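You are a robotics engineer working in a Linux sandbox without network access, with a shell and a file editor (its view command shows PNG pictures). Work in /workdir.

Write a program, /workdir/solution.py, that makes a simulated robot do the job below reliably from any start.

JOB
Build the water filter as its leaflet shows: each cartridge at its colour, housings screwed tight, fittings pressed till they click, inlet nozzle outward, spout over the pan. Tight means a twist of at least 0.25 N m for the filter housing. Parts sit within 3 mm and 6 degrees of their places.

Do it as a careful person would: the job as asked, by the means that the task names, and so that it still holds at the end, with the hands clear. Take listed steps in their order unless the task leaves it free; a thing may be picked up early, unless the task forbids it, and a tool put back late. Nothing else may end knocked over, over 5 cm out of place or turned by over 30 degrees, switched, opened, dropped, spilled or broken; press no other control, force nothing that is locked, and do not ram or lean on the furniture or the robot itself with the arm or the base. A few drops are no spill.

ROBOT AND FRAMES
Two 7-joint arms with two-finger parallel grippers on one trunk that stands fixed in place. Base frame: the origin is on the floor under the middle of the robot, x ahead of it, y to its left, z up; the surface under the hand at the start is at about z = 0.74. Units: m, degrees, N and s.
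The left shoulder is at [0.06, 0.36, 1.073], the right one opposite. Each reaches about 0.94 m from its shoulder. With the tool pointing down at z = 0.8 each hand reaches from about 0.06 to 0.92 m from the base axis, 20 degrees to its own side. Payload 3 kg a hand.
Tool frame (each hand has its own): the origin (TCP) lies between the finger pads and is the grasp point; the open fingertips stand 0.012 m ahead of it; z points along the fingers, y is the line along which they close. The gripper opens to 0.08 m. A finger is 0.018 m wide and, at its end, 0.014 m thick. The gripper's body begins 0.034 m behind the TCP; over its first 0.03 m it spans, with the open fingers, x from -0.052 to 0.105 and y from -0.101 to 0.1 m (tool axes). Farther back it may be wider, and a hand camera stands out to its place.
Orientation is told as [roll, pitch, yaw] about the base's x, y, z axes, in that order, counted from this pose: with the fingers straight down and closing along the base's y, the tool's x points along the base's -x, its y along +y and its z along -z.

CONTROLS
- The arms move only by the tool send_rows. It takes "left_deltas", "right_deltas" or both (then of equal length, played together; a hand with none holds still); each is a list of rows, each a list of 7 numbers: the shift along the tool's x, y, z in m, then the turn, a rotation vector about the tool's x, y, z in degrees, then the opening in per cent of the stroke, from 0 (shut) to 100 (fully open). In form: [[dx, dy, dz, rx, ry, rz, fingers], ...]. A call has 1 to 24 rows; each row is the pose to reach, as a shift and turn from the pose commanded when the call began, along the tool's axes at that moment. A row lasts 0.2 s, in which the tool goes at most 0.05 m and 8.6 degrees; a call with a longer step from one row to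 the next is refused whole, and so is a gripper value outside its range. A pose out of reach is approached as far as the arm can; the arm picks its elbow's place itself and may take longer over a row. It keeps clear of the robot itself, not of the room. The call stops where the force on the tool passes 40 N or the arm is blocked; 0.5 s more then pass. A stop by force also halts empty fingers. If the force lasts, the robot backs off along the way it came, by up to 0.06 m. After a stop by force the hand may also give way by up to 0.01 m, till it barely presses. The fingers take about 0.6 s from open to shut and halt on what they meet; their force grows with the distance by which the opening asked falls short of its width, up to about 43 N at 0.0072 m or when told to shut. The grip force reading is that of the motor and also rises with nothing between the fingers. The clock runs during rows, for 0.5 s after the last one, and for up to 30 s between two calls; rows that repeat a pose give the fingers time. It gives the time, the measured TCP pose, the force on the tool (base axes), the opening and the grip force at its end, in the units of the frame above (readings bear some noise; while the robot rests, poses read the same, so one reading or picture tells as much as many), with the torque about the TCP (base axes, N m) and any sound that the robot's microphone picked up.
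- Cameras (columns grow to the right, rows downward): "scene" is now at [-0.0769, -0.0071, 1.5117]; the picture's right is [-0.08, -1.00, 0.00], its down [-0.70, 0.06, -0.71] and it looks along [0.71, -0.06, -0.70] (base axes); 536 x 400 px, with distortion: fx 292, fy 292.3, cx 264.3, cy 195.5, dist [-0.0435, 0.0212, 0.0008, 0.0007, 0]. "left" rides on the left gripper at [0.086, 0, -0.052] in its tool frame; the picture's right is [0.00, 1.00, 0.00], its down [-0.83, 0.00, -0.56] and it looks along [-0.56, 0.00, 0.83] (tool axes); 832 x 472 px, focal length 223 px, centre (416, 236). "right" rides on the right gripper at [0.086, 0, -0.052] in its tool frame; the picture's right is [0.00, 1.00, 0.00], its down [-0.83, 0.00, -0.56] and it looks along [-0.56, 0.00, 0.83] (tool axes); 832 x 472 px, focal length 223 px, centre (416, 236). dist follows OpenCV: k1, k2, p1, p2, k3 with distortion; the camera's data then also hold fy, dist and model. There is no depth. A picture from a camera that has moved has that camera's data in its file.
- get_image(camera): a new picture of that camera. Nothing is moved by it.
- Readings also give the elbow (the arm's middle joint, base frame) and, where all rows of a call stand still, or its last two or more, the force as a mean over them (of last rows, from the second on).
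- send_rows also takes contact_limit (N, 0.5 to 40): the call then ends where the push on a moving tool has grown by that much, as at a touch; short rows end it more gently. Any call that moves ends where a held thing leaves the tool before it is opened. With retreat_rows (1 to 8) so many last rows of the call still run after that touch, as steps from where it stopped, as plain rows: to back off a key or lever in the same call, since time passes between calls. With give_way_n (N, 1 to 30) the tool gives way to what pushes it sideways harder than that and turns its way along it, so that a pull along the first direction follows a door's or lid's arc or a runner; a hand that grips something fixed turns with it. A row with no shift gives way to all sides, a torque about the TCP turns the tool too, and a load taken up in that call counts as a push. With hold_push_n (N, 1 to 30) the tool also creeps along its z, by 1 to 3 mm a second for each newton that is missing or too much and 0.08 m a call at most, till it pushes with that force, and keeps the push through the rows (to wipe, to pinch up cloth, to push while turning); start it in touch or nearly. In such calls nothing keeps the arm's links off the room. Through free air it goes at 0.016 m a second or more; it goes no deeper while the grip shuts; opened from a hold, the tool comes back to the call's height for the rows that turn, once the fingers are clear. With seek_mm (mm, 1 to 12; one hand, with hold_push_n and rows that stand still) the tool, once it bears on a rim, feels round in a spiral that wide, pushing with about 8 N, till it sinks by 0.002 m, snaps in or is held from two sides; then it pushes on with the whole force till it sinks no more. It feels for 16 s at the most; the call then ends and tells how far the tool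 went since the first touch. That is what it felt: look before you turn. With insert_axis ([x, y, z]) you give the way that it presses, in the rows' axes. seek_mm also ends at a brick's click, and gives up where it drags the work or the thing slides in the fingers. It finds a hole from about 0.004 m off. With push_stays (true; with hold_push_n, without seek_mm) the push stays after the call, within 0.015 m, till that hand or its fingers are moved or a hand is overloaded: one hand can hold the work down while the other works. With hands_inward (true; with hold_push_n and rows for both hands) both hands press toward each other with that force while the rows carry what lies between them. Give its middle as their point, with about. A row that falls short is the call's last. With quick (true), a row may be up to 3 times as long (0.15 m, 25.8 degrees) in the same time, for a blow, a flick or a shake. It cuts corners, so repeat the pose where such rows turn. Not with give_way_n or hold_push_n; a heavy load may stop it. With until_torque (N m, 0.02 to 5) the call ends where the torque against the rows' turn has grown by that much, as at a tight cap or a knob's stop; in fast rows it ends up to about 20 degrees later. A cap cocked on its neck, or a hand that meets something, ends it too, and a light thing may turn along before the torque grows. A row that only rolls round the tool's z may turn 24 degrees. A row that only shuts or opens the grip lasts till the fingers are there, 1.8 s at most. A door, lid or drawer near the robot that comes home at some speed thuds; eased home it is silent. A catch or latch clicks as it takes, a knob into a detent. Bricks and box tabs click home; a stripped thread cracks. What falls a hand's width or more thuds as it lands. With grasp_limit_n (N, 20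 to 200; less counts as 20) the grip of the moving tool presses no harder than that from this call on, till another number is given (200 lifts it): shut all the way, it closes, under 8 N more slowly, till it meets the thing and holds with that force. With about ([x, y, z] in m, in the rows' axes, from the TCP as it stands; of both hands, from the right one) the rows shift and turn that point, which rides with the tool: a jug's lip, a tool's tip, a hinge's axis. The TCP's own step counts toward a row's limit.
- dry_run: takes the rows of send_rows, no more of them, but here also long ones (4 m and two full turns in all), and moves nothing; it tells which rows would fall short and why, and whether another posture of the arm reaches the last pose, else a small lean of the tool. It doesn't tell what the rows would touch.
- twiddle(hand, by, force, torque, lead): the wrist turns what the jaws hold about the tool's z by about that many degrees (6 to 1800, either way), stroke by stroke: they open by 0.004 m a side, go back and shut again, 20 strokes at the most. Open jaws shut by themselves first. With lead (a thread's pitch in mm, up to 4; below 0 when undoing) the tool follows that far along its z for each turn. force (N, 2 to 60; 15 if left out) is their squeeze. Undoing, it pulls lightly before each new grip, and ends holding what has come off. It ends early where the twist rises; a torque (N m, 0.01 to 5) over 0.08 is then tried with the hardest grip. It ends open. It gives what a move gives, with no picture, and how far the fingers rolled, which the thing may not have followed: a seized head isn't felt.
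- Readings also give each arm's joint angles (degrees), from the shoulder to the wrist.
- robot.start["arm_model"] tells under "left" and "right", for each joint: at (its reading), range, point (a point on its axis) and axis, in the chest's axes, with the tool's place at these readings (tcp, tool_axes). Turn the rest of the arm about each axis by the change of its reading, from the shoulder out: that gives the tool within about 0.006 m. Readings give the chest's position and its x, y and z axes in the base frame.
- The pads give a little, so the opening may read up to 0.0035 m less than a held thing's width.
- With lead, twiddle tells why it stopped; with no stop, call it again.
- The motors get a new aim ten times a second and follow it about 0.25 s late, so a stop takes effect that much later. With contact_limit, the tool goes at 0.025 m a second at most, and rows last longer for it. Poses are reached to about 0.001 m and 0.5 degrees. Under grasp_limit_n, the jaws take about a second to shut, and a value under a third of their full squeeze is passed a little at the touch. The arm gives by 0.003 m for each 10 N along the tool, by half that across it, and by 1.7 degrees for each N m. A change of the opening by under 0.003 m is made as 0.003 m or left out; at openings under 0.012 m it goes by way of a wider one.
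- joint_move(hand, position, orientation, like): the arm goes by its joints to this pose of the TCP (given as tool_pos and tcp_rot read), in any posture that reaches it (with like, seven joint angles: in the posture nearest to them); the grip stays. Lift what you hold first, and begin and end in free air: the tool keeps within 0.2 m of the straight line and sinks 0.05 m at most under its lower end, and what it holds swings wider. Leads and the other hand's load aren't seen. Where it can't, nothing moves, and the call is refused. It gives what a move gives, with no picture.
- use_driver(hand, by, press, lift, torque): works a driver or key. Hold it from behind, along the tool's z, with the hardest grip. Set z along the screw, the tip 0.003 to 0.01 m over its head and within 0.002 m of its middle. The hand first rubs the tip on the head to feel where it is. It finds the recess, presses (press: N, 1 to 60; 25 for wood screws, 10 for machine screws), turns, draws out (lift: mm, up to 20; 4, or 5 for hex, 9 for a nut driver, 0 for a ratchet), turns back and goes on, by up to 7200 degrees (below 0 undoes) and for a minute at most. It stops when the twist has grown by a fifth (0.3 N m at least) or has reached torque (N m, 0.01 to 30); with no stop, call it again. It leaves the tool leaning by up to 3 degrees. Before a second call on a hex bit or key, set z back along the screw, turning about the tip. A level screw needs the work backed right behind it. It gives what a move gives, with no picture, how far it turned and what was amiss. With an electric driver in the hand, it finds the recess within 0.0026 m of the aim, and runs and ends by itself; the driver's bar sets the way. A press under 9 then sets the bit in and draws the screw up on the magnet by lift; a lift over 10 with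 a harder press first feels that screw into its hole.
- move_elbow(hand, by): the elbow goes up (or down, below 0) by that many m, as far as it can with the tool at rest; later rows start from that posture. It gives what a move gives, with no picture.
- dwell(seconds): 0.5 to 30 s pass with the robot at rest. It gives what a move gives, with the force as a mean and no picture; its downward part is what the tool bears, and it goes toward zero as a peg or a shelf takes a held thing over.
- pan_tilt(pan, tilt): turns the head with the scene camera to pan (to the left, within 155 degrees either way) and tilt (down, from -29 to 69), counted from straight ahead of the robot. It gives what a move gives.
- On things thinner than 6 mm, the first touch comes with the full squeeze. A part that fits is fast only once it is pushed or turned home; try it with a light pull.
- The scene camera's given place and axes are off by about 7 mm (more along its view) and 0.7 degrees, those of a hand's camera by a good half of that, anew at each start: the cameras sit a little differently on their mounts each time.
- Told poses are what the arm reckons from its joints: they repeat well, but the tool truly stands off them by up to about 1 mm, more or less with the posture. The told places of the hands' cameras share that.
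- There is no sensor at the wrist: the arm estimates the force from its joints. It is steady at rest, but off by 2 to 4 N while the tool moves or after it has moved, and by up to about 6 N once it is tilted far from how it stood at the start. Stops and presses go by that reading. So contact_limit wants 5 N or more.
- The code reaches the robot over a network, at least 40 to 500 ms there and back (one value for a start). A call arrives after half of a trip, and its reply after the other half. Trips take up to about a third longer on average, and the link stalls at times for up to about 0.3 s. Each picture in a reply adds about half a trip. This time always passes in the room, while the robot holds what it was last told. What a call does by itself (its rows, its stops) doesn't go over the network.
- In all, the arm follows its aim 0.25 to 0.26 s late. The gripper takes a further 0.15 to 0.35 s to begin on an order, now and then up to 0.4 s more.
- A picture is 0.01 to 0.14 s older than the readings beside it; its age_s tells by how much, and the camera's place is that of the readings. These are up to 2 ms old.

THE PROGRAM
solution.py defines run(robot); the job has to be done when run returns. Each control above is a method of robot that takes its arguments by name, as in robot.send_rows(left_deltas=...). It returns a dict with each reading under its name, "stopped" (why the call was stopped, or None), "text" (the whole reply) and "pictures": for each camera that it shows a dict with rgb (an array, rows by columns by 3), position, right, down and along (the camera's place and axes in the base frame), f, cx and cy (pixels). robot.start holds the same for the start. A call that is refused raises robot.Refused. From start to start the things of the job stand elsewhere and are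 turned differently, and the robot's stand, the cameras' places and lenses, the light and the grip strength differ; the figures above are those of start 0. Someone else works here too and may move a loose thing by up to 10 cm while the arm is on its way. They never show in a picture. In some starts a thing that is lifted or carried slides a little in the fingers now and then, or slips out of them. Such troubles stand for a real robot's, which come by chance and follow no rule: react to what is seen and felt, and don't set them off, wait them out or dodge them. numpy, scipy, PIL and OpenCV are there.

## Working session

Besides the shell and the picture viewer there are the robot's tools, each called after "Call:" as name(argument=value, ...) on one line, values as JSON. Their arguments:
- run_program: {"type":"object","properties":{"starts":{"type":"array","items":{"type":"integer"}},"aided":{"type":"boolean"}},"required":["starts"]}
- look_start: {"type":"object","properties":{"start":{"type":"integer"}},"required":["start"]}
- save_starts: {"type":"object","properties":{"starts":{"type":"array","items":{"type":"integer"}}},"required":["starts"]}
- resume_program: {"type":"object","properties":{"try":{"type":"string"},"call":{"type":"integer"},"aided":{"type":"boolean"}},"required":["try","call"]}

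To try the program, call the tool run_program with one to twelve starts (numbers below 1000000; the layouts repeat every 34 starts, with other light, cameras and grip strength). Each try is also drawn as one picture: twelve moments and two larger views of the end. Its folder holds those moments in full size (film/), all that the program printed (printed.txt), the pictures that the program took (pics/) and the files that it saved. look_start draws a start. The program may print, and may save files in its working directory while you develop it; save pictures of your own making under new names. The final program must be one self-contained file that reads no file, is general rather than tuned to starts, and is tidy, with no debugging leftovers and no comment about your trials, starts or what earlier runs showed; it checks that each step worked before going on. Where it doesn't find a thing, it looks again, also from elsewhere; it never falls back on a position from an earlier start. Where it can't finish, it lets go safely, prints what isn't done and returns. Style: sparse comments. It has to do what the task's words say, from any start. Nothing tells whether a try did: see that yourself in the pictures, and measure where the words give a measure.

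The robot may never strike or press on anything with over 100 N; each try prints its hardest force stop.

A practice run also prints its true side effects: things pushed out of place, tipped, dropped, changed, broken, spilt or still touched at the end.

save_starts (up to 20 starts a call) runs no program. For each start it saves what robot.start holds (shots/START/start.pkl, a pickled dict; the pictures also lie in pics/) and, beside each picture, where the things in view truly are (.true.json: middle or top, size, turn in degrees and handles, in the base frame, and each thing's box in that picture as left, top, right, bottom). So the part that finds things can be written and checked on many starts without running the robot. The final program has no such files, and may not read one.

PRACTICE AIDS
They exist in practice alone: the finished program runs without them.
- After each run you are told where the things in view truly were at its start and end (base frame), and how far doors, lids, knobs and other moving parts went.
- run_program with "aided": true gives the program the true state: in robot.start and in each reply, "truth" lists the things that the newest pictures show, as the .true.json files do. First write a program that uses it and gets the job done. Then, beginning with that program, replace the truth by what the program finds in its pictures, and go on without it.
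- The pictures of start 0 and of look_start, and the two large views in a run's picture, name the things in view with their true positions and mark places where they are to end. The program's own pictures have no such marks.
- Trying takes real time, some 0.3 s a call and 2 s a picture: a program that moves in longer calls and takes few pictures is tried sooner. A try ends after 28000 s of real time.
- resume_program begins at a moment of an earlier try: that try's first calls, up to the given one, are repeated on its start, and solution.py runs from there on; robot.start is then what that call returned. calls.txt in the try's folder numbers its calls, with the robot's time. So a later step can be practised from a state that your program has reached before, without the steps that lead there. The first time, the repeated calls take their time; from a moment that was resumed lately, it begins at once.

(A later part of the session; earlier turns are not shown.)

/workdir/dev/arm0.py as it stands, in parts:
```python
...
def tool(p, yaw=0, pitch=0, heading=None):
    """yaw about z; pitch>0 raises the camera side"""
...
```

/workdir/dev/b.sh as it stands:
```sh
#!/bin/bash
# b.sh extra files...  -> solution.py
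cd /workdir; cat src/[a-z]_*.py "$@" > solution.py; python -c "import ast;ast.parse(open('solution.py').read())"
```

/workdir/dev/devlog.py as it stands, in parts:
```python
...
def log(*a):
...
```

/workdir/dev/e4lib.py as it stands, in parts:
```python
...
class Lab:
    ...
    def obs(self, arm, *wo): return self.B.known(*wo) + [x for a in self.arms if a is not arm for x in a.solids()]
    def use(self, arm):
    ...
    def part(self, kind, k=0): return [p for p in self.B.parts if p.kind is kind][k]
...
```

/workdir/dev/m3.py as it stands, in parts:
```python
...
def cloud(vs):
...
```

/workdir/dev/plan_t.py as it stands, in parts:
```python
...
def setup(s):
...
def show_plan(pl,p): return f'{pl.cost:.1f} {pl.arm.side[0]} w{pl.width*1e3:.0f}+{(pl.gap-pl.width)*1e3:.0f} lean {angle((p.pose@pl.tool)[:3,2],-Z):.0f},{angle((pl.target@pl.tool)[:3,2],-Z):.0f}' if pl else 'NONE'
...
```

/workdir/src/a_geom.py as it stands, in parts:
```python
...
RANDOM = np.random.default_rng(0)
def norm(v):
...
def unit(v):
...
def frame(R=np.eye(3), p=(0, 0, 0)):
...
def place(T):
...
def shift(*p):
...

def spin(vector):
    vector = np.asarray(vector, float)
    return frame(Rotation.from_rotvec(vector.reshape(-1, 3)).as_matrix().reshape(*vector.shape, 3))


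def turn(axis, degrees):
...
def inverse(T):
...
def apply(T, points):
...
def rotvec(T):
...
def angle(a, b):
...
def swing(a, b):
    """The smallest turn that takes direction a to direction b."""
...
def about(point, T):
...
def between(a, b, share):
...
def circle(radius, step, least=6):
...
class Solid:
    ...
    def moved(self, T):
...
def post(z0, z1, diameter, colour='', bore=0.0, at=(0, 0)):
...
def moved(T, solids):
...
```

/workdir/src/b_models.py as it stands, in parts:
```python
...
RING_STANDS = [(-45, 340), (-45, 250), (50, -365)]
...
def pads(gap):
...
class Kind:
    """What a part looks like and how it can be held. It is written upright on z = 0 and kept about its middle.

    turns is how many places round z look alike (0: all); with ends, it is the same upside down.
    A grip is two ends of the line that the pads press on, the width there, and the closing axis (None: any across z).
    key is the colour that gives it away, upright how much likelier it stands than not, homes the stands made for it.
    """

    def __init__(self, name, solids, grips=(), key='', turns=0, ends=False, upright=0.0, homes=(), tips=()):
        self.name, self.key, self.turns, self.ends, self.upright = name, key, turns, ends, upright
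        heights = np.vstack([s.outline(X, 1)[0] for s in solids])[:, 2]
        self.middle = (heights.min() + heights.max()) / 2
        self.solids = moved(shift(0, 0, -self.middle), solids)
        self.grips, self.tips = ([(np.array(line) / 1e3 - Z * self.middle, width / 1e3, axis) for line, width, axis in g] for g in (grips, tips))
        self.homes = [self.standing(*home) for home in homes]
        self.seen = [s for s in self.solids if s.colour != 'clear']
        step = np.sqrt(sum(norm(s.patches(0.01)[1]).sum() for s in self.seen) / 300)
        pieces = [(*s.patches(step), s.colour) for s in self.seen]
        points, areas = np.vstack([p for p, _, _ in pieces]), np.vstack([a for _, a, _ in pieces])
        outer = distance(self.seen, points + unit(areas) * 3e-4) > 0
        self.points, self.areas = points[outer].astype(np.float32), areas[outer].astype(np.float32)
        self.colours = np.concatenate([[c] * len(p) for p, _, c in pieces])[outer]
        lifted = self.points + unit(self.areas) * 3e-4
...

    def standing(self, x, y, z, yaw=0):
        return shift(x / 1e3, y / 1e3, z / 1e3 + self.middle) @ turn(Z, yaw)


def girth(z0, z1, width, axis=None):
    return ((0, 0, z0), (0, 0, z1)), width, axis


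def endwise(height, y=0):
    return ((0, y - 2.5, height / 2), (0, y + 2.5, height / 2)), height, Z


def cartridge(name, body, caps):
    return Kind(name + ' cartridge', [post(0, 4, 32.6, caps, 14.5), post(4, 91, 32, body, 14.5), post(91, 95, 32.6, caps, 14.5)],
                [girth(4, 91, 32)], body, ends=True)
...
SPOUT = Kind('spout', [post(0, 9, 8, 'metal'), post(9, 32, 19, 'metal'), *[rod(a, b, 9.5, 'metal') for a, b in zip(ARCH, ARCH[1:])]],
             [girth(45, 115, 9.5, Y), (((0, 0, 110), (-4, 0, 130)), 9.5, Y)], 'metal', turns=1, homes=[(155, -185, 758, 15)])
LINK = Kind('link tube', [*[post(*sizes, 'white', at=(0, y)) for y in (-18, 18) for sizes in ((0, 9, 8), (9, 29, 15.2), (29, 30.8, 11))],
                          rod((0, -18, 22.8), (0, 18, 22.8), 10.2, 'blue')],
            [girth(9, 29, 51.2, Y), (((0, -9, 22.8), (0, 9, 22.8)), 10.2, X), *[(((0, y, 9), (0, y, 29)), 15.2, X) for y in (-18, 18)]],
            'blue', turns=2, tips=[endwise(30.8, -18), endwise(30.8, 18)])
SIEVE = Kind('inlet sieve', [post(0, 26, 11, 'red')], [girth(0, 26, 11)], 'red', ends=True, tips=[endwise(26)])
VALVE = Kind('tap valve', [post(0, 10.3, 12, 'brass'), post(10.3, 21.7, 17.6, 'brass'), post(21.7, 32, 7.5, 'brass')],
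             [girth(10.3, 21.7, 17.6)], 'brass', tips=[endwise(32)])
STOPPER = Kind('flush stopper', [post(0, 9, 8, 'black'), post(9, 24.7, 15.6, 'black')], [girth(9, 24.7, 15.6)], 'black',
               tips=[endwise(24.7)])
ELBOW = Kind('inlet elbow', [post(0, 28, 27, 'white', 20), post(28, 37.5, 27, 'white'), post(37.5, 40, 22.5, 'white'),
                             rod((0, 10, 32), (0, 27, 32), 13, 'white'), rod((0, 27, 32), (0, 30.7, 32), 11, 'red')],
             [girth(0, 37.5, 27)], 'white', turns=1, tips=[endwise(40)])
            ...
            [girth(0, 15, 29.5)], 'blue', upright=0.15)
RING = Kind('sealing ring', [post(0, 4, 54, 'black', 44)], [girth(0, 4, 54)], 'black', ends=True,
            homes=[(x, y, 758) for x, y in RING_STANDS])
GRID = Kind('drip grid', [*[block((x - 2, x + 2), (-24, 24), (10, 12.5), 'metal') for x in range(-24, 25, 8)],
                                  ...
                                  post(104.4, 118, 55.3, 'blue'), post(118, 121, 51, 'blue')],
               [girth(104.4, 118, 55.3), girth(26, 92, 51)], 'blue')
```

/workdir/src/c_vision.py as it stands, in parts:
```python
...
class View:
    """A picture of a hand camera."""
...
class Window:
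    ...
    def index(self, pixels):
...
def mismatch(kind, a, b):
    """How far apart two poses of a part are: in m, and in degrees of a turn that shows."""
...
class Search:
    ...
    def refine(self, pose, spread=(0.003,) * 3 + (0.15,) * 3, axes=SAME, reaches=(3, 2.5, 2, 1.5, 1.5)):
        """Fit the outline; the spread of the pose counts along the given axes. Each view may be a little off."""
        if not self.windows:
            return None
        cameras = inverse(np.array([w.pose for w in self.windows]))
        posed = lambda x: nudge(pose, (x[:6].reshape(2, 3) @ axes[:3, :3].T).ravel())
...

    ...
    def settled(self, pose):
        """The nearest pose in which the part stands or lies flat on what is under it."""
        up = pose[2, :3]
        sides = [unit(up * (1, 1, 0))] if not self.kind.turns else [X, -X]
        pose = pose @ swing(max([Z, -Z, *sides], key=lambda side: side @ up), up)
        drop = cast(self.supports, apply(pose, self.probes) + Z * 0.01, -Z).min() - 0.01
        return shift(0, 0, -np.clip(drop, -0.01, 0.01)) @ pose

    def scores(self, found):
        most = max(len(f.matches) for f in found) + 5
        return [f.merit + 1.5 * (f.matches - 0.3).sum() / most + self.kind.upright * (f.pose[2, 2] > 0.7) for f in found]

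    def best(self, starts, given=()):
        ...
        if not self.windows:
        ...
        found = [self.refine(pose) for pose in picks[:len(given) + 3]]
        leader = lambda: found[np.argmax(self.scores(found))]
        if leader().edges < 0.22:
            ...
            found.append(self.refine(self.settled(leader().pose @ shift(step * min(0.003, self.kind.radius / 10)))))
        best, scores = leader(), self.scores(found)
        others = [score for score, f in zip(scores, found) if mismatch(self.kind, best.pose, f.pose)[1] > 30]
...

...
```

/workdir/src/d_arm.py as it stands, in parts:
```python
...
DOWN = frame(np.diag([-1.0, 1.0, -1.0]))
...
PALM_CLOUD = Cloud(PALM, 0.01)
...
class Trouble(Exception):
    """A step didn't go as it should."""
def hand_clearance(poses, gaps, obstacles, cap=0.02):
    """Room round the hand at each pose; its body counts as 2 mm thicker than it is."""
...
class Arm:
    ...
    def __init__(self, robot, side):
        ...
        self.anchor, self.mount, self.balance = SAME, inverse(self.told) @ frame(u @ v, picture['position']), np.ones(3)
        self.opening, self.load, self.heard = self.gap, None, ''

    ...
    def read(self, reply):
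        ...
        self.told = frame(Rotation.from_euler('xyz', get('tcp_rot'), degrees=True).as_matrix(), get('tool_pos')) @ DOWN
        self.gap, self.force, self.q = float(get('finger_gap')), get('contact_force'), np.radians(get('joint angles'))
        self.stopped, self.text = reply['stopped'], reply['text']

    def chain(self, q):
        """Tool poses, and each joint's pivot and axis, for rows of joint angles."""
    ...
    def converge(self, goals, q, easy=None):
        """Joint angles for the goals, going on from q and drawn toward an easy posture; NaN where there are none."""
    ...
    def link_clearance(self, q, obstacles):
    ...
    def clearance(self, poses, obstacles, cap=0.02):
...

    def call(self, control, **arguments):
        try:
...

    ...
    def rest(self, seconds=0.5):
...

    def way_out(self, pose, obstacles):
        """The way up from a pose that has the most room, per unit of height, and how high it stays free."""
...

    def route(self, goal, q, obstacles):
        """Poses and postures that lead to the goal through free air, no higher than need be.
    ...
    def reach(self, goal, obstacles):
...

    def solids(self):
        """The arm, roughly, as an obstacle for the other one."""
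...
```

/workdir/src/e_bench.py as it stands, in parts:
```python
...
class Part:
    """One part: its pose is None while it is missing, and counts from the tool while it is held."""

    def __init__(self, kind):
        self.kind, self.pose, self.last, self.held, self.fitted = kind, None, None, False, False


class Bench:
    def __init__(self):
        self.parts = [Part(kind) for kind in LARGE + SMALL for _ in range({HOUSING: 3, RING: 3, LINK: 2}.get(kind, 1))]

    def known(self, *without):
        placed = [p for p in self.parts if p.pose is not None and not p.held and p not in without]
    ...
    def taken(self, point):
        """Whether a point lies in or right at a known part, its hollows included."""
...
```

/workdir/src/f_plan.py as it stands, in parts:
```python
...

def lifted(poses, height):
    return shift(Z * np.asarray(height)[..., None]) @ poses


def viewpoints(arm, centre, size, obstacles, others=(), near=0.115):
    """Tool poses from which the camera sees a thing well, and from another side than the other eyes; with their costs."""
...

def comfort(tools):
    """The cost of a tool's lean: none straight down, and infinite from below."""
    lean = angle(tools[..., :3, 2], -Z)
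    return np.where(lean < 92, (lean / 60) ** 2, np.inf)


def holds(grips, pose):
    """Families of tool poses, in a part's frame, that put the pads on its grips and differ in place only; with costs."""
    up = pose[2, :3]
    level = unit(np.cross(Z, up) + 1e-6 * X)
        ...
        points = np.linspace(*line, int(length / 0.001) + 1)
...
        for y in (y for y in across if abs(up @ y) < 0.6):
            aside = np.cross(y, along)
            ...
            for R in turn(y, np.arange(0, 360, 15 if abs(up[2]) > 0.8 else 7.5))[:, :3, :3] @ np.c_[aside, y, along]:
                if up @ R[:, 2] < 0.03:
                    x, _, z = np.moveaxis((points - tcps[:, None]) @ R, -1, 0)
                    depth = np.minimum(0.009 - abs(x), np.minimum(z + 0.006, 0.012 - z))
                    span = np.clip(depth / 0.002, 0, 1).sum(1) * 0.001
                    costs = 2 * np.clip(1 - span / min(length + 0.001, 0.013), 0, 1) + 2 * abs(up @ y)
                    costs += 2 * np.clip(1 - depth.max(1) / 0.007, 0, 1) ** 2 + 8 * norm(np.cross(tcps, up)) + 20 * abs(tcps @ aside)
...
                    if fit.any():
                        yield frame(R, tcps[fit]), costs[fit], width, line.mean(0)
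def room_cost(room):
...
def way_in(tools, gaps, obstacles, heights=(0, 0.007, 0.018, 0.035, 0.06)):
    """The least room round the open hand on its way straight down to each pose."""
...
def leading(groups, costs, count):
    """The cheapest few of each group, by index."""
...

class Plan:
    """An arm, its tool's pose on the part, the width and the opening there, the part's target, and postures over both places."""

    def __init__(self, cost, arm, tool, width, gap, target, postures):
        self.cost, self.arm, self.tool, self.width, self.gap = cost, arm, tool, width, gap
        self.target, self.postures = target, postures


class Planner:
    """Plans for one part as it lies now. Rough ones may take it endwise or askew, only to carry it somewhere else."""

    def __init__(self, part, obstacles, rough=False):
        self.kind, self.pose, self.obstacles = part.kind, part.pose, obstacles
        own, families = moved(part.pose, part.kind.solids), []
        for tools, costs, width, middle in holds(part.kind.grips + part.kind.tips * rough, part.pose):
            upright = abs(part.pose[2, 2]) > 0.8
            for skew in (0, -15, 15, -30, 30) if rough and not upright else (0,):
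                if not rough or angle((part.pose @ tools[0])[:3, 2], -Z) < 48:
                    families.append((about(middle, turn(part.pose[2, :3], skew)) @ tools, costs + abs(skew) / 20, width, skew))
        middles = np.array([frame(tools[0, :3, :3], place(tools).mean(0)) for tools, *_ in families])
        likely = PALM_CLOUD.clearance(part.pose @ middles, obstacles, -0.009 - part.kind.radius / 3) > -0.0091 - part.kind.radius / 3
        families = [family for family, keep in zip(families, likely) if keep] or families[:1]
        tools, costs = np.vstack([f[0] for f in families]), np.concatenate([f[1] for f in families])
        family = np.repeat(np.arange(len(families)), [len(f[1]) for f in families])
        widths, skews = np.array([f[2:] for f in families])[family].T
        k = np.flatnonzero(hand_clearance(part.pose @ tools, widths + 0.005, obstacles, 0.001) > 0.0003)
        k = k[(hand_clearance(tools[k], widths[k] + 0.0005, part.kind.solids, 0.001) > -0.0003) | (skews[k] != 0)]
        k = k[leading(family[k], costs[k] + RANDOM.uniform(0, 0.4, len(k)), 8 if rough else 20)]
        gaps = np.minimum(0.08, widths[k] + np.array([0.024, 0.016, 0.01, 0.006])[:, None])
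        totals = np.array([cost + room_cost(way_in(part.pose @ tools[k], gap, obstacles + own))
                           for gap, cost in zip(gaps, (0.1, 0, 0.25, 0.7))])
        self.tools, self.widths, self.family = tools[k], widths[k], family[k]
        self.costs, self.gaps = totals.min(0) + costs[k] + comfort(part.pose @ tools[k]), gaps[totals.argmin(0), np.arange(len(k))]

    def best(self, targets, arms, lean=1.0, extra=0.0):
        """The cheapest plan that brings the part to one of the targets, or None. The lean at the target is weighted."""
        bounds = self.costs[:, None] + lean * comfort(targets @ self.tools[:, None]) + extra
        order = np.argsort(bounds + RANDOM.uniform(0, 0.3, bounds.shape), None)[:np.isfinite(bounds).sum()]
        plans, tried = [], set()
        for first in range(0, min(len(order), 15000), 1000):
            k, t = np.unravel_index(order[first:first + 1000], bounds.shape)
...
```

View /tmp/a.png

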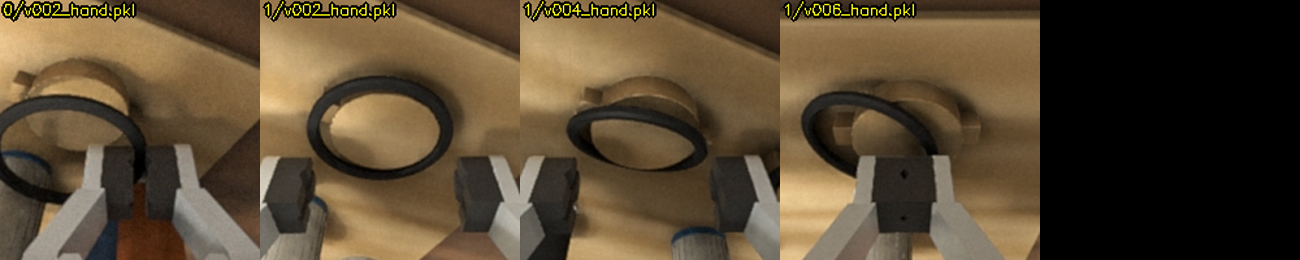

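```bash
cd /workdir
for r in 014_start8 015_start3 014_start2; do grep -A7 "^BASE" runs/$r/log.txt | grep -v "^--" | sed 's/ q=.*//; s/F=.*//; s/ send_ //' | cut -c1-75 | awk '/^BASE/{printf "\n"; next} /AT touch|ramp|CHECK|AT mid/{next} {sub(/^ *[0-9.]+ [lr] */,""); sub(/p=/,""); sub(/\{.*\}/,"C"); printf "%s", $0}'; done | cut -c1-220
```

```text
[40.9, 124.0, 825.8] [40.4, 125.0, 825.0] [40.5, 124.5, 825.0] AT start [-0.3 -0.  31.7] [ 1.4 -1.6 -0.6]C [41.1, 124.6, 792.7] [41.2, 124.5, 792.9] 
[39.9, 40.9, 824.7] [39.6, 39.8, 824.6] [39.8, 41.2, 825.0] AT start [ 0.3  0.7 32.2] [-0.5  0.6  0.8]C [39.4, 40.6, 793.1] [39.3, 40.6, 793.0] 
[39.2, -45.8, 824.8] [39.7, -43.8, 824.9] [38.5, -45.3, 825.6] AT start [-0.7 -0.3 32.5] [-1.1  0.3 -1.1]C [38.9, -45.4, 822.3] [39.0, -45.4, 822.4] 
[38.2, 124.2, 895.8] AT start [ 0.1  0.  21.8] [1.7 0.1 1.1]C [39.1, 124.2, 875.7] [38.1, 124.4, 876.0] [38.2, 124.2, 895.9] [37.6, 124.3, 925.7] 
[38.9, 38.1, 896.6] [39.1, 38.2, 897.5] [39.3, 39.2, 897.4] AT start [ 0.3  0.3 22.5] [ 0.9 -0.2 -0.4]C [39.1, 39.5, 876.2] [39.1, 39.5, 876.1] 
[40.2, 124.7, 1009.2] [39.5, 124.7, 1008.0] [40.8, 124.9, 1008.3] AT start [  1.    0.3 109.8] [-0.5 -0.1 -2. ]C [40.3, 124.1, 918.9] dwell  [40.3, 124.1, 918.6] 
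[40.0, 125.6, 822.8] [40.0, 125.6, 823.9] [39.9, 125.7, 822.5] AT start [ 0.1  0.  29.3] [ 2.   1.7 -2.3]C [39.1, 125.6, 821.8] [39.1, 125.6, 821.8] 
[40.4, 40.1, 826.0] [41.0, 39.1, 825.8] [40.4, 39.4, 825.6] AT start [-0.5 -0.2 29.6] [ 0.   0.6 -2.2]C [41.1, 39.8, 822.6] [41.2, 40.0, 822.6] 
[39.3, -44.8, 825.9] [39.2, -44.9, 827.2] [40.2, -45.0, 827.0] AT start [ 0.9 -0.  30.1] [0.4 0.6 0.1]C [40.3, -44.9, 822.3] [40.4, -44.9, 822.3] 
[41.3, 124.5, 887.9] [41.3, 123.2, 887.5] [40.3, 124.8, 887.5] AT start [-0.5  0.4 22.1] [ 1.1  0.1 -2.2]C [40.1, 125.3, 866.7] [40.1, 125.3, 866.6] 
[40.9, 124.2, 1008.1] [39.9, 125.3, 1008.6] [39.7, 124.4, 1008.0] AT start [ -0.5  -0.4 109.7] [ 0.5 -0.6 -3. ]C [40.1, 124.5, 918.1] dwell  [40.2, 124.5, 918.2] 
[-55.7, -66.4, 811.2] [-55.6, -64.8, 811.9] [-55.5, -66.2, 810.8] AT start [ 0.3 -0.5 11.3] [ 2.  -0.1  0.4]C [-55.3, -65.7, 809.1] C [-55.3, -65.7, 805.3] 
[-49.6, -66.6, 832.3] [-49.6, -65.2, 832.0] [-50.3, -66.7, 833.1] AT start [-0.4 -0.4 15.7] [ 0.9 -2.1  0. ]C [-49.7, -66.2, 831.3] C [-49.6, -66.2, 831.3] 
[44.3, -134.8, 813.1] [45.2, -135.1, 811.8] [44.2, -135.3, 812.7] AT start [-0.3 -0.5 20. ] [-0.5 -0.3 -0.5]C [44.7, -134.8, 791.9] [44.7, -134.8, 791.9] 
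[40.7, -135.5, 921.2] [41.1, -134.7, 921.5] [41.3, -134.9, 921.6] AT start [-0.   0.4 11.9] [-0.2 -0.4 -1.1]C [42.0, -135.7, 913.5] C [42.0, -135.3, 913.3] 
```

```bash
cd /workdir; cat > dev/e11.py <<'E'


def run(robot):
    L = Lab(robot); arm = L.arms[1]; L.use(arm)
    goal = shift(-0.04, -0.135, 0.86) @ turn(Z, 20) @ DOWN
    arm.reach(goal, L.obs(arm)); told = inverse(arm.anchor) @ goal
    arm.call('joint_move', hand=arm.side, position=place(told).tolist(), like=np.degrees(arm.q).tolist(), orientation=Rotation.from_matrix((told @ DOWN)[:3, :3]).as_euler('xyz', degrees=True).tolist())
    aim = goal
    def go(d, n=1, hold=0, **o):
        nonlocal aim
        new = shift(np.array(d) / 1e3) @ aim; steps = inverse(aim) @ between(aim, new, np.r_[np.arange(1, n + 1) / n, [1] * hold])
        arm.call('send_rows', right_deltas=np.c_[place(steps), np.degrees(rotvec(steps)), np.full(len(steps), 100)].tolist(), **o); aim = new
        return ((place(arm.pose) - place(aim)) * 1e3).round(1).tolist() + np.degrees(rotvec(arm.pose @ inverse(aim))).round(1).tolist()[:3]
    for name, d, n, hold, o in [('y+.5', (0, .5, 0), 1, 0, {}), ('y-.5', (0, -.5, 0), 1, 0, {}), ('x+.5', (.5, 0, 0), 1, 0, {}), ('z-2', (0, 0, -2), 1, 0, {}), ('z-4 slow', (0, 0, -4), 4, 0, {}), ('z+4 slow', (0, 0, 4), 4, 0, {}),
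                                ('z-1 lim', (0, 0, -1), 2, 0, dict(contact_limit=8)), ('z+2 hold', (0, 0, 2), 1, 5, {}), ('y.5 hold', (0, .5, 0), 1, 5, {})]:
        log(name, *[go(d, n, hold, **o) for _ in range(5)])
    for _ in range(3): arm.rest(1); log('rest', ((place(arm.pose) - place(aim)) * 1e3).round(1))
E
dev/b.sh dev/devlog.py dev/devstart.py dev/e4lib.py dev/e11.py
```

```text
(no output)
```

Call:
run_program(starts=[1])

```text
start 1: the program ran to its end; ended at 66 s after 51 calls; force stops 0; side effects: none; picture: runs/018_start1/film.png
truly, at the start (base frame, m): sealing ring middle [0.583, 0.335, 0.76], turned -90.0 degrees; sediment cartridge middle [0.668, 0.32, 0.796], turned -172.0 degrees; sealing ring middle [0.583, 0.245, 0.76], turned -90.0 degrees; carbon cartridge middle [0.668, 0.224, 0.796], turned -90.0 degrees; sealing ring middle [0.678, -0.37, 0.76], turned -90.0 degrees; mineral cartridge middle [0.727, 0.38, 0.796], turned 10.0 degrees; inlet sieve middle [0.803, -0.33, 0.762], turned -160.0 degrees; drip pan middle [0.593, -0.25, 0.758], turned -90.0 degrees; drip grid middle [0.431, -0.213, 0.752], turned -154.0 degrees; spout collar middle [0.763, -0.335, 0.762], turned -90.0 degrees; filter housing middle [0.811, 0.35, 0.774], turned -103.0 degrees; filter housing middle [0.807, 0.269, 0.776], turned 0.0 degrees; filter housing middle [0.852, 0.126, 0.767], turned 0.0 degrees; link tube middle [0.826, -0.121, 0.751], turned -111.0 degrees; link tube middle [0.804, 0.025, 0.756], turned -94.0 degrees; inlet elbow middle [0.699, -0.279, 0.76], turned -115.0 degrees
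truly, at the end (base frame, m): sealing ring middle [0.583, 0.335, 0.76], turned -90.0 degrees; sediment cartridge middle [0.668, 0.32, 0.796], turned -172.0 degrees; sealing ring middle [0.583, 0.245, 0.76], turned -90.0 degrees; carbon cartridge middle [0.668, 0.224, 0.796], turned -90.0 degrees; sealing ring middle [0.678, -0.37, 0.76], turned -90.0 degrees; mineral cartridge middle [0.727, 0.38, 0.796], turned 10.0 degrees; inlet sieve middle [0.803, -0.33, 0.762], turned -160.0 degrees; drip pan middle [0.593, -0.25, 0.758], turned -90.0 degrees; drip grid middle [0.431, -0.213, 0.752], turned -154.0 degrees; spout collar middle [0.763, -0.335, 0.762], turned -90.0 degrees; filter housing middle [0.811, 0.35, 0.774], turned -103.0 degrees; filter housing middle [0.807, 0.269, 0.776], turned 0.0 degrees; filter housing middle [0.852, 0.126, 0.767], turned 0.0 degrees; link tube middle [0.826, -0.121, 0.751], turned -111.0 degrees; link tube middle [0.804, 0.025, 0.756], turned -94.0 degrees; inlet elbow middle [0.699, -0.279, 0.76], turned -115.0 degrees
```

```bash
cd /workdir; grep -v "^  " runs/018_start1/log.txt | sed 's/, / /g; s/-0.0/0.0/g'
```

```text
y+.5 [0.3 0.4 0.2 -0.1 0.0 -0.2] [0.4 -0.1 0.2 -0.1 0.0 -0.2] [0.1 0.2 0.2 -0.1 0.0 -0.2] [0.1 -0.3 0.2 -0.1 0.0 -0.2] [0.2 0.3 0.1 -0.1 0.0 -0.2]
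y-.5 [0.1 -0.4 0.2 -0.1 0.0 -0.1] [0.1 0.2 0.3 -0.1 0.0 -0.2] [0.2 -0.3 0.1 -0.1 0.0 -0.1] [0.2 0.2 0.1 -0.1 0.0 -0.1] [0.3 -0.2 0.1 -0.1 0.0 -0.1]
x+.5 [-0.3 -0.2 0.2 -0.1 0.0 -0.1] [0.3 -0.1 0.0 -0.1 0.0 -0.1] [-0.2 -0.1 0.1 -0.1 0.0 -0.1] [0.2 -0.4 0.2 -0.1 0.0 -0.1] [-0.3 -0.4 0.3 -0.1 0.0 -0.1]
z-2 [-0.3 -0.2 0.1 -0.1 0.0 -0.1] [-0.4 -0.2 0.2 -0.1 0.0 -0.2] [-0.3 -0.3 0.1 -0.1 0.0 -0.1] [-0.1 -0.3 0.1 -0.1 0.0 -0.2] [-0.3 -0.4 -0.3 -0.1 0.0 -0.2]
z-4 slow [-0.2 -0.3 -0.3 -0.1 0.0 -0.2] [-0.3 -0.3 0.2 -0.1 0.0 -0.1] [-0.1 0.0 0.1 -0.1 0.0 -0.2] [-0.1 -0.3 0.2 -0.1 0.0 -0.2] [-0.3 -0.3 0.0 -0.1 0.0 -0.2]
z+4 slow [-0.2 0.0 0.5 -0.1 0.0 -0.1] [-0.3 -0.3 -0.2 -0.1 0.0 -0.2] [0.1 -0.3 -0.4 -0.1 0.0 -0.2] [0.2 -0.1 -0.4 -0.1 0.0 -0.1] [0.0 -0.3 -0.3 -0.1 0.0 -0.1]
z-1 lim [0.0 -0.3 -0.2 -0.1 0.0 -0.1] [0.2 -0.3 0.0 -0.1 0.0 -0.2] [0.1 -0.3 -0.1 -0.1 0.0 -0.2] [0.0 -0.4 -0.2 -0.1 0.0 -0.2] [0.1 -0.3 -0.2 -0.1 0.0 -0.2]
z+2 hold [0.2 -0.3 0.0 -0.1 0.0 -0.2] [0.2 -0.4 0.0 -0.1 0.0 -0.2] [-0.1 -0.2 -0.1 -0.1 0.0 -0.2] [0.1 -0.4 -0.3 -0.1 0.0 -0.1] [0.0 -0.4 -0.2 -0.1 0.0 -0.1]
y.5 hold [0.1 0.4 -0.4 -0.1 0.0 -0.1] [0.2 -0.1 -0.4 -0.1 0.0 -0.2] [0.1 0.2 -0.2 -0.1 0.0 -0.2] [0.1 -0.3 -0.2 -0.1 0.0 -0.2] [0.2 0.4 -0.2 -0.1 0.0 -0.2]
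rest [ 0.2  0.4 -0.2]
rest [ 0.2  0.4 -0.2]
rest [ 0.2  0.4 -0.2]
```

```bash
cd /workdir
cp -r src /tmp/src_ctx4; python - <<'E'
s=open('/workdir/src/d_arm.py').read()
a=s.index('    def call(self'); b=s.index('    def way_out')
s=s[:a]+'''    def call(self, control, aim=None, **arguments):
        """Use a control and keep track of the commanded pose, of clicks and of the load; True if the arm got there."""
        try:
            self.read(getattr(self.robot, control)(**arguments))
        except self.robot.Refused as refusal:
            raise Trouble(f'{control} was refused: {refusal}')
        arrived = not self.stopped and 'out of reach' not in self.text
        self.aim = aim if arrived and aim is not None else self.told
        self.clicks += any(line.startswith('heard') and ('snap' in line or 'click' in line) for line in self.text.splitlines())
        if self.load and 'left the tool' in (self.stopped or ''):
            self.let_go().lose()
            raise Trouble('the part slipped out of the fingers')
        return arrived

    def let_go(self):
        part, self.load = self.load, None
        part.pose, part.held = self.pose @ part.pose, False
        return part

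    def slide(self, goal, step=0.02, **options):
        """Go straight to the goal, by that far a row; True if nothing stopped the arm."""
        start, goal = self.aim, inverse(self.anchor) @ goal
        n = int(max(norm(place(goal) - place(start)) / step, norm(rotvec(goal @ inverse(start))) / 0.1)) + 1
        for poses in np.array_split(between(start, goal, np.arange(1, n + 1) / n), (n + 23) // 24):
            steps = inverse(self.aim) @ poses
            rows = np.c_[place(steps), np.degrees(rotvec(steps)), np.full(len(steps), min(100, self.opening / 0.0008))]
            if not self.call('send_rows', poses[-1], **{self.side + '_deltas': rows.tolist()}, **options):
                return False
        return True

    def glide(self, goal, step=0.02, **options):
        if not self.slide(goal, step, **options):
            raise Trouble(f'the arm was stopped on its way: {self.stopped}')

    def lower(self, goal, force):
        """Go down toward the goal, and past it, till the push reaches the force; how far above the goal that is."""
        end = lifted(goal, -0.005 - force * 0.00035)
        self.slide(end, max(0.0008, norm(place(end) - place(self.anchor @ self.aim)) / 23.5), contact_limit=force)
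        return self.pose[2, 3] - goal[2, 3]

    def grip(self, opening):
        self.opening = opening
        self.slide(self.anchor @ self.aim)

    def look(self):
        self.call('dwell', self.aim, seconds=0.5)
        return View(self, self.robot.get_image(camera=self.side)['pictures'][self.side])

'''+s[b:]
a=s.index('    def route(self'); b=s.index('    def solids')
s=s[:a]+'''    def route(self, goal, q, obstacles, least):
        """Poses and postures that lead to the goal through free air, above the least height but no higher than need be.

        The first and the last leg are straight; the joints turn evenly in those between.
        """
        ends, postures = np.array([self.pose, goal]), np.array([self.q, q])
        ways, ceilings = (np.array(x) for x in zip(*[self.way_out(end, obstacles) for end in ends]))
        tight = min(0.008, self.link_clearance(postures, obstacles).min() - 0.005)
        heights = sorted([0, *np.arange(0.8, 1.07, 0.02), 1.1, 1.15], key=lambda height: (height < least, abs(height - least)))
        for back, height in [(0, h) for h in heights] + list(itertools.product((0.1, 0.2, 0.3), (0.96, 1.02, 1.08, 1.15))):
            raised = shift(ways * np.maximum(np.minimum(height, ceilings) - ends[:, 2, 3], 0)[:, None]) @ ends
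            over = self.converge(raised, postures)
            if np.isnan(over).any():
                raised = shift(-0.4 * np.maximum(raised[:, 2, 3] - ends[:, 2, 3], 0)[:, None] * X) @ raised
                over = self.converge(raised, postures)
                legs = np.vstack([between(a, b, np.linspace(0.1, 1, 20)) for a, b in zip(ends, raised)])
                if np.isnan(over).any() or self.clearance(legs, obstacles).min() < 0.004:
                    continue
            drawn = self.converge(shift(-np.clip(raised[:, 0, 3] + 0.2, 0, back)[:, None] * X) @ raised, over)
            stops = np.array([over[0], *drawn[np.isfinite(drawn[:, 0]) & (back > 0)], over[1]])
            path = np.vstack([np.linspace(a, b, int(abs(b - a).max() / 0.025) + 2) for a, b in zip(stops, stops[1:])])
            poses = self.chain(path)[0]
            near = norm(place(poses)[:, None] - place(raised)) + 0.1 * norm(rotvec(poses[:, None] @ inverse(raised)))
            if self.link_clearance(path, obstacles).min() > tight and \\
                    (self.clearance(poses, obstacles) >= np.minimum(0.004 + 0.3 * near.min(1), 0.014)).all():
                return raised, stops
        raise Trouble('there is no free way')

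    def fly(self, goal, q, obstacles, least=0.0):
        """Go to the place from which a straight leg leads down to the goal."""
        raised, stops = self.route(goal, q, obstacles, least)
        if norm(place(raised[0]) - place(self.pose)) > 0.002:
            self.glide(raised[0])
        path = [p for a, b in zip(stops, stops[1:]) if abs(b - a).max() > 0.02
                for p in np.linspace(a, b, int(abs(b - a).max() / 1.2) + 2)[1:]] or stops[-1:]
        for pose, like in zip([*self.chain(np.array(path))[0][:-1], raised[1]], path):
            told = inverse(self.anchor) @ pose
            orientation = Rotation.from_matrix((told @ DOWN)[:3, :3]).as_euler('xyz', degrees=True)
            if not self.call('joint_move', told, hand=self.side, position=place(told).tolist(),
                             orientation=orientation.tolist(), like=np.degrees(like).tolist()):
                raise Trouble(f'the arm was stopped on its way: {self.stopped}')

    def travel(self, goal, q, obstacles):
        self.fly(goal, q, obstacles)
        if norm(place(goal) - place(self.pose)) > 0.002:
            self.glide(goal)

    def reach(self, goals, costs, obstacles):
        """Go to the cheapest of the goals that the arm can get to; which one that is."""
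        q, strain = self.postures(goals, obstacles) if len(goals) else (None, 0)
        totals = costs + 0.5 * strain
        if not np.isfinite(totals).any():
            raise Trouble('the place is out of reach')
        k = totals.argmin()
        self.travel(goals[k], q[k], obstacles)
        return k

'''+s[b:]
s=s.replace("self.opening, self.load, self.heard = self.gap, None, ''","self.aim, self.opening, self.load, self.clicks = self.told, self.gap, None, 0")
s=s.replace("""        self.gap, self.force, self.q = float(get('finger_gap')), get('contact_force'), np.radians(get('joint angles'))""","""        self.gap, self.q = float(get('finger_gap')), np.radians(get('joint angles'))""")
open('/workdir/src/d_arm.py','w').write(s)

s=open('/workdir/src/a_geom.py').read()
s=s.replace('''def spin(vector):''','''def lifted(poses, height):
    return shift(Z * np.asarray(height)[..., None]) @ poses


def spin(vector):''')
open('/workdir/src/a_geom.py','w').write(s)

s=open('/workdir/src/b_models.py').read()
s=s.replace("""[girth(45, 115, 9.5, Y), (((0, 0, 110), (-4, 0, 130)), 9.5, Y)], 'metal', turns=1, homes=[(155, -185, 758, 15)])""",
"""[girth(34, 115, 9.5, Y), girth(34, 115, 9.5, X), (((0, 0, 110), (-4, 0, 130)), 9.5, Y)],
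             'metal', turns=1, flat=Y, homes=[(155, -185, 758, 15)])""")
s=s.replace("""RING = Kind('sealing ring', [post(0, 4, 54, 'black', 44)], [girth(0, 4, 54)], 'black', ends=True,
            homes=[(x, y, 758) for x, y in RING_STANDS])""","""RING = Kind('sealing ring', [post(0, 4, 54, 'black', 44)], [((way * 23.6, way * 23.6 + Z * 4), 7.2, way) for way in circle(1, 1, 24)],
            'black', ends=True, homes=[(x, y, 758) for x, y in RING_STANDS])""")
s=s.replace("[girth(104.4, 118, 55.3), girth(26, 92, 51)]","[girth(104.4, 118, 55.3), girth(22, 103, 51)]")
s=s.replace("""    turns is how many places round z look alike (0: all); with ends, it is the same upside down.
    A grip is two ends of the line that the pads press on, the width there, and the closing axis (None: any across z).
    key is the colour that gives it away, upright how much likelier it stands than not, homes the stands made for it.
""","""    turns is how many places round z look alike (0: all); with ends, it is the same upside down; it lies on a side that faces flat.
    A grip is two ends of the line that the pads press on, the width there, and the closing axis (None: any across z).
    tips are grips that only do for carrying it somewhere.
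    key is the colour that gives it away, upright how much likelier it stands than not, homes the stands made for it.
""")
s=s.replace("turns=0, ends=False, upright=0.0, homes=(), tips=()):\n        self.name, self.key, self.turns, self.ends, self.upright = name, key, turns, ends, upright","turns=0, ends=False, flat=X, upright=0.0, homes=(), tips=()):\n        self.name, self.key, self.turns, self.ends, self.flat, self.upright = name, key, turns, ends, flat, upright")
s=s.replace("""        return shift(x / 1e3, y / 1e3, z / 1e3 + self.middle) @ turn(Z, yaw)
""","""        return shift(x / 1e3, y / 1e3, z / 1e3 + self.middle) @ turn(Z, yaw)

    def levelled(self, pose):
        \"\"\"The nearest pose in which the part could stand or lie on a level top.\"\"\"
        up = pose[2, :3]
        sides = [self.flat, -self.flat] if self.turns else [unit(up * (1, 1, 0))]
        return pose @ swing(max([Z, -Z, *sides], key=lambda side: side @ up), up)

    def alike(self, pose):
        \"\"\"Poses in which the part looks the same.\"\"\"
        poses = pose @ turn(Z, np.arange(0, 360, 360 / (self.turns or 12)))
        return np.vstack([poses, poses @ turn(X, 180)]) if self.ends else poses
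""")
open('/workdir/src/b_models.py','w').write(s)

s=open('/workdir/src/c_vision.py').read()
s=s.replace("""        up = pose[2, :3]
        sides = [unit(up * (1, 1, 0))] if not self.kind.turns else [X, -X]
        pose = pose @ swing(max([Z, -Z, *sides], key=lambda side: side @ up), up)
""","""        pose = self.kind.levelled(pose)
""")
s=s.replace("""    def scores(self, found):
        most = max(len(f.matches) for f in found) + 5
        return [f.merit + 1.5 * (f.matches - 0.3).sum() / most + self.kind.upright * (f.pose[2, 2] > 0.7) for f in found]
""","""    def scores(self, found, given=()):
        most = max(len(f.matches) for f in found) + 5
        return [f.merit + 1.5 * (f.matches - 0.3).sum() / most + self.kind.upright * (f.pose[2, 2] > 0.7) +
                0.08 * any(mismatch(self.kind, pose, f.pose)[1] < 25 for pose in given) for f in found]
""")
s=s.replace("leader = lambda: found[np.argmax(self.scores(found))]","leader = lambda: found[np.argmax(self.scores(found, given))]").replace("best, scores = leader(), self.scores(found)","best, scores = leader(), self.scores(found, given)")
s=s.replace('''        if not self.windows:
            return None
        cameras =''','''        cameras =''')
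open('/workdir/src/c_vision.py','w').write(s)

s=open('/workdir/src/f_plan.py').read()
s=s.replace('''def lifted(poses, height):
    return shift(Z * np.asarray(height)[..., None]) @ poses


''','\n')
s=s.replace('''def holds(grips, pose):
    """Families of tool poses, in a part's frame, that put the pads on its grips and differ in place only; with costs."""
''','''def pad_depth(points):
    """How far points in the tool's frame lie inside the edges of the pads."""
    return np.minimum(0.009 - abs(points[..., 0]), np.minimum(points[..., 2] + 0.006, 0.012 - points[..., 2]))


def holds(grips, pose, lean):
    """Families of tool poses, in a part's frame, that put the pads on its grips and differ in place only; with costs."""
''')
s=s.replace('''        places = line.mean(0) + along * np.linspace(-1, 1, int(min(length, 0.03) / 0.002) + 10)[:, None] * (length / 2 + 0.0095)
''','''        places = line.mean(0) + along * np.linspace(-1, 1, 23 if length > 0.005 else 29)[:, None] * (length / 2 + 0.012)
''')
s=s.replace('''                if up @ R[:, 2] < 0.03:
                    x, _, z = np.moveaxis((points - tcps[:, None]) @ R, -1, 0)
                    depth = np.minimum(0.009 - abs(x), np.minimum(z + 0.006, 0.012 - z))
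''','''                if -up @ R[:, 2] > np.cos(np.radians(lean)):
                    depth = pad_depth((points - tcps[:, None]) @ R)
''')
s=s.replace('''                    costs += 2 * np.clip(1 - depth.max(1) / 0.007, 0, 1) ** 2 + 8 * norm(np.cross(tcps, up)) + 20 * abs(tcps @ aside)
                    fit = (depth.max(1) > 0.0022) & (span > min(0.0045, length * 0.55))
''','''                    costs += 2 * np.clip(1 - depth.max(1) / 0.007, 0, 1) ** 2 + 20 * abs((tcps - line[0]) @ aside)
                    costs += 15 * norm(np.cross(tcps, up)) + 15 * np.maximum(tcps @ up, 0)
                    fit = (depth.max(1) > min(0.0022, length / 5)) & (span > (0.0045 if length > 0.005 else 0))
''')
a=s.index('class Plan:')
s=s[:a]+'''class Plan:
    """An arm, its tool's pose on the part before and after closing, the width and the opening there, and where the part goes."""

    def __init__(self, cost, arm, tool, closed, width, gap, target, posture):
        self.cost, self.arm, self.tool, self.closed, self.width, self.gap = cost, arm, tool, closed, width, gap
        self.target, self.posture = target, posture


class Planner:
    """Plans for one part as it lies now, up to some lean of the tool. Rough ones may take it endwise or askew."""

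    def __init__(self, part, obstacles, lean=92, rough=False):
        self.kind, self.pose, self.obstacles = part.kind, part.pose, obstacles
        own, families = moved(part.pose, part.kind.solids), []
        for tools, costs, width, middle in holds(part.kind.grips + part.kind.tips * rough, part.pose, lean):
            for skew in (0, -15, 15, -30, 30) if rough and abs(part.pose[2, 2]) < 0.8 and self.kind.radius < 0.04 else (0,):
                families.append((about(middle, turn(part.pose[2, :3], skew)) @ tools, tools, costs + abs(skew) / 20, costs * 0 + width))
        self.costs = np.zeros(0)
        if not families:
            return
        middles = np.array([frame(tools[0, :3, :3], place(tools).mean(0)) for tools, *_ in families])
        likely = PALM_CLOUD.clearance(part.pose @ middles, obstacles, -0.009 - part.kind.radius / 3) > -0.0091 - part.kind.radius / 3
        families = [family for family, keep in zip(families, likely) if keep] or families[:1]
        tools, closed, costs, widths = (np.concatenate(column) for column in zip(*families))
        family = np.repeat(np.arange(len(families)), [len(f[0]) for f in families])
        for failed in part.failed:
            costs += 1.5 * (norm(rotvec(part.pose @ tools @ inverse(failed))) < 0.3)
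        k = np.flatnonzero(hand_clearance(part.pose @ tools, widths + 0.005, obstacles, 0.001) > 0.0003)
        k = k[hand_clearance(closed[k], widths[k] + 0.0005, part.kind.solids, 0.001) > -0.0003]
        k = k[leading(family[k], costs[k] + RANDOM.uniform(0, 0.4, len(k)), 8 if rough else 20)]
        gaps = np.minimum(0.08, widths[k] + np.array([0.024, 0.016, 0.01, 0.006])[:, None])
        totals = np.array([cost + room_cost(way_in(part.pose @ tools[k], gap, obstacles + own))
                           for gap, cost in zip(gaps, (0.1, 0, 0.25, 0.7))])
        self.tools, self.closed, self.widths, self.family = tools[k], closed[k], widths[k], family[k]
        self.costs, self.gaps = totals.min(0) + costs[k] + comfort(part.pose @ tools[k]), gaps[totals.argmin(0), np.arange(len(k))]

    def best(self, targets, extra, arms, lean=1.0):
        """The cheapest plan that brings the part to one of the targets, or None. The lean at the target is weighted."""
        if not len(targets) or not len(self.costs):
            return None
        leans = comfort(frame(p=(0, 0, 0)) * np.ones(1)) if False else None
        bounds = self.costs[:, None] + lean * comfort(targets[:, 2, :3] @ self.closed[:, :3, 2].T).T + extra
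        order = np.argsort(bounds + RANDOM.uniform(0, 0.3, bounds.shape), None)[:np.isfinite(bounds).sum()]
        plans, tried = [], set()
        for first in range(0, min(len(order), 20000), 1000):
            k, t = np.unravel_index(order[first:first + 1000], bounds.shape)
            if plans and min(plan.cost for plan in plans) < bounds[k, t].min() + 2:
                break
            room = way_in(targets[t] @ self.closed[k], np.minimum(0.08, self.widths[k] + 0.007), self.obstacles)
            costs, pairs = bounds[k, t] + room_cost(room), self.family[k] * len(targets) + t
            best = sorted((n for n in leading(pairs, costs, 1) if pairs[n] not in tried), key=costs.__getitem__)[:60]
            tried.update(pairs[best])
            plans += self.reachable(costs[best], k[best], targets[t[best]], arms) if best else []
        return min(plans, key=lambda plan: plan.cost, default=None)

    def reachable(self, costs, chosen, targets, arms):
        plans = []
        ends = np.stack([self.pose @ self.tools[chosen], targets @ self.closed[chosen]], 1).reshape(-1, 4, 4)
        for arm, bias in arms:
            q, strain = arm.postures(ends, self.obstacles)
            above = arm.converge(lifted(ends, 0.04), np.nan_to_num(q)).reshape(-1, 2, 7)
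            totals = costs + bias + 0.5 * strain.reshape(-1, 2).sum(1) + 0.15 * np.ptp(above, axis=1).max(1)
            plans += [Plan(total, arm, self.tools[k], self.closed[k], self.widths[k], self.gaps[k], target, postures[0])
                      for total, k, target, postures in zip(totals, chosen, targets, above) if np.isfinite(total)]
        return plans
'''
s=s.replace("        leans = comfort(frame(p=(0, 0, 0)) * np.ones(1)) if False else None\n","")
s=s.replace('''def comfort(tools):
    """The cost of a tool's lean: none straight down, and infinite from below."""
    lean = angle(tools[..., :3, 2], -Z)
''','''def comfort(rise):
    """The cost of a tool's lean, from how much its fingers point up: none straight down, and infinite from below."""
    lean = np.degrees(np.arccos(np.clip(-rise, -1, 1)))
''').replace("comfort(part.pose @ tools[k])","comfort((part.pose @ tools[k])[:, 2, 2])")
open('/workdir/src/f_plan.py','w').write(s)

s=open('/workdir/src/e_bench.py').read()
s=s.replace('''    """One part: its pose is None while it is missing, and counts from the tool while it is held."""

    def __init__(self, kind):
        self.kind, self.pose, self.last, self.held, self.fitted = kind, None, None, False, False
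''','''    """One part: its pose is None while it is missing, and counts from the tool while it is held.

    last is where it went missing, and failed the tool poses with which it couldn't be taken.
    """

    def __init__(self, kind):
        self.kind, self.pose, self.last, self.held, self.fitted, self.failed = kind, None, None, False, False, []

    def lose(self):
        self.pose, self.last = None, self.pose
''')
open('/workdir/src/e_bench.py','w').write(s)
E
cat > /tmp/t.py <<'E'
import sys; sys.path.insert(0,'/workdir/dev')
from plan_t import *
def lying(p):
    R=frame(p.kind.levelled(p.pose)[:3,:3]); h=-apply(R,p.kind.cloud.points)[:,2].min()
    T=shift(-0.2,np.clip(p.pose[1,3],-0.3,0.3),0.7405+h)@turn(Z,np.arange(0,360,30))@R
    return T
for s in map(int,sys.argv[1:]):
    arms,B=setup(s); A=[(a,0) for a in arms]; sp=[o for o in B.parts if o.kind is SPOUT][0]; home=sp.pose
    for p in B.parts:
        if p.kind not in (LINK,VALVE,STOPPER,ELBOW,SIEVE) or p.pose[0,3]<0.1: continue
        t=time.time(); T=lying(p); pl=Planner(p,B.known(p),50,True).best(T,0,A)
        if pl and pl.cost<8: continue
        out=f'{s} {p.kind.name[-7:]:8s} {(place(p.pose)*1e3).round().astype(int)} az {np.degrees(np.arctan2(p.pose[1,2],p.pose[0,2])):4.0f} {show_plan(pl,p)} {time.time()-t:.1f}s'
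        if abs(p.pose[1,3]+0.185)<0.2:
            for a in (-105,75):
                sp.pose=home@turn(Z,a); out+=f' | {a}: '+show_plan(Planner(p,B.known(p),50,True).best(T,0,A),p)
            sp.pose=home
            out+=' | none '+show_plan(Planner(p,B.known(p,sp),50,True).best(T,0,A),p)
        print(out,flush=True)
E
export OMP_NUM_THREADS=1 OPENBLAS_NUM_THREADS=1; (python /tmp/t.py 0 1 2 3 4 > /tmp/o1 2>&1 & python /tmp/t.py 5 8 10 14 15 > /tmp/o2 2>&1; wait); cat /tmp/o1 /tmp/o2
```

```text
1 p valve  [ 215 -205  750] az  108 NONE 0.9s | -105: NONE | 75: NONE | none NONE
2 nk tube  [209  76 749] az  111 NONE 1.2s
2 nk tube  [183  30 754] az  103 NONE 1.8s
3 stopper  [ 220 -147  748] az  -99 NONE 0.6s | -105: NONE | 75: NONE | none NONE
5 nk tube  [192 128 753] az   86 NONE 1.4s
10 nk tube  [208  53 749] az  137 NONE 2.3s
14 nk tube  [176 -11 755] az  111 NONE 1.8s | -105: NONE | 75: NONE | none NONE
14 p valve  [194 118 750] az    1 NONE 2.1s
14 stopper  [ 205 -214  749] az   46 NONE 1.2s | -105: NONE | 75: NONE | none 2.3 r w16+16 lean 8,8
```

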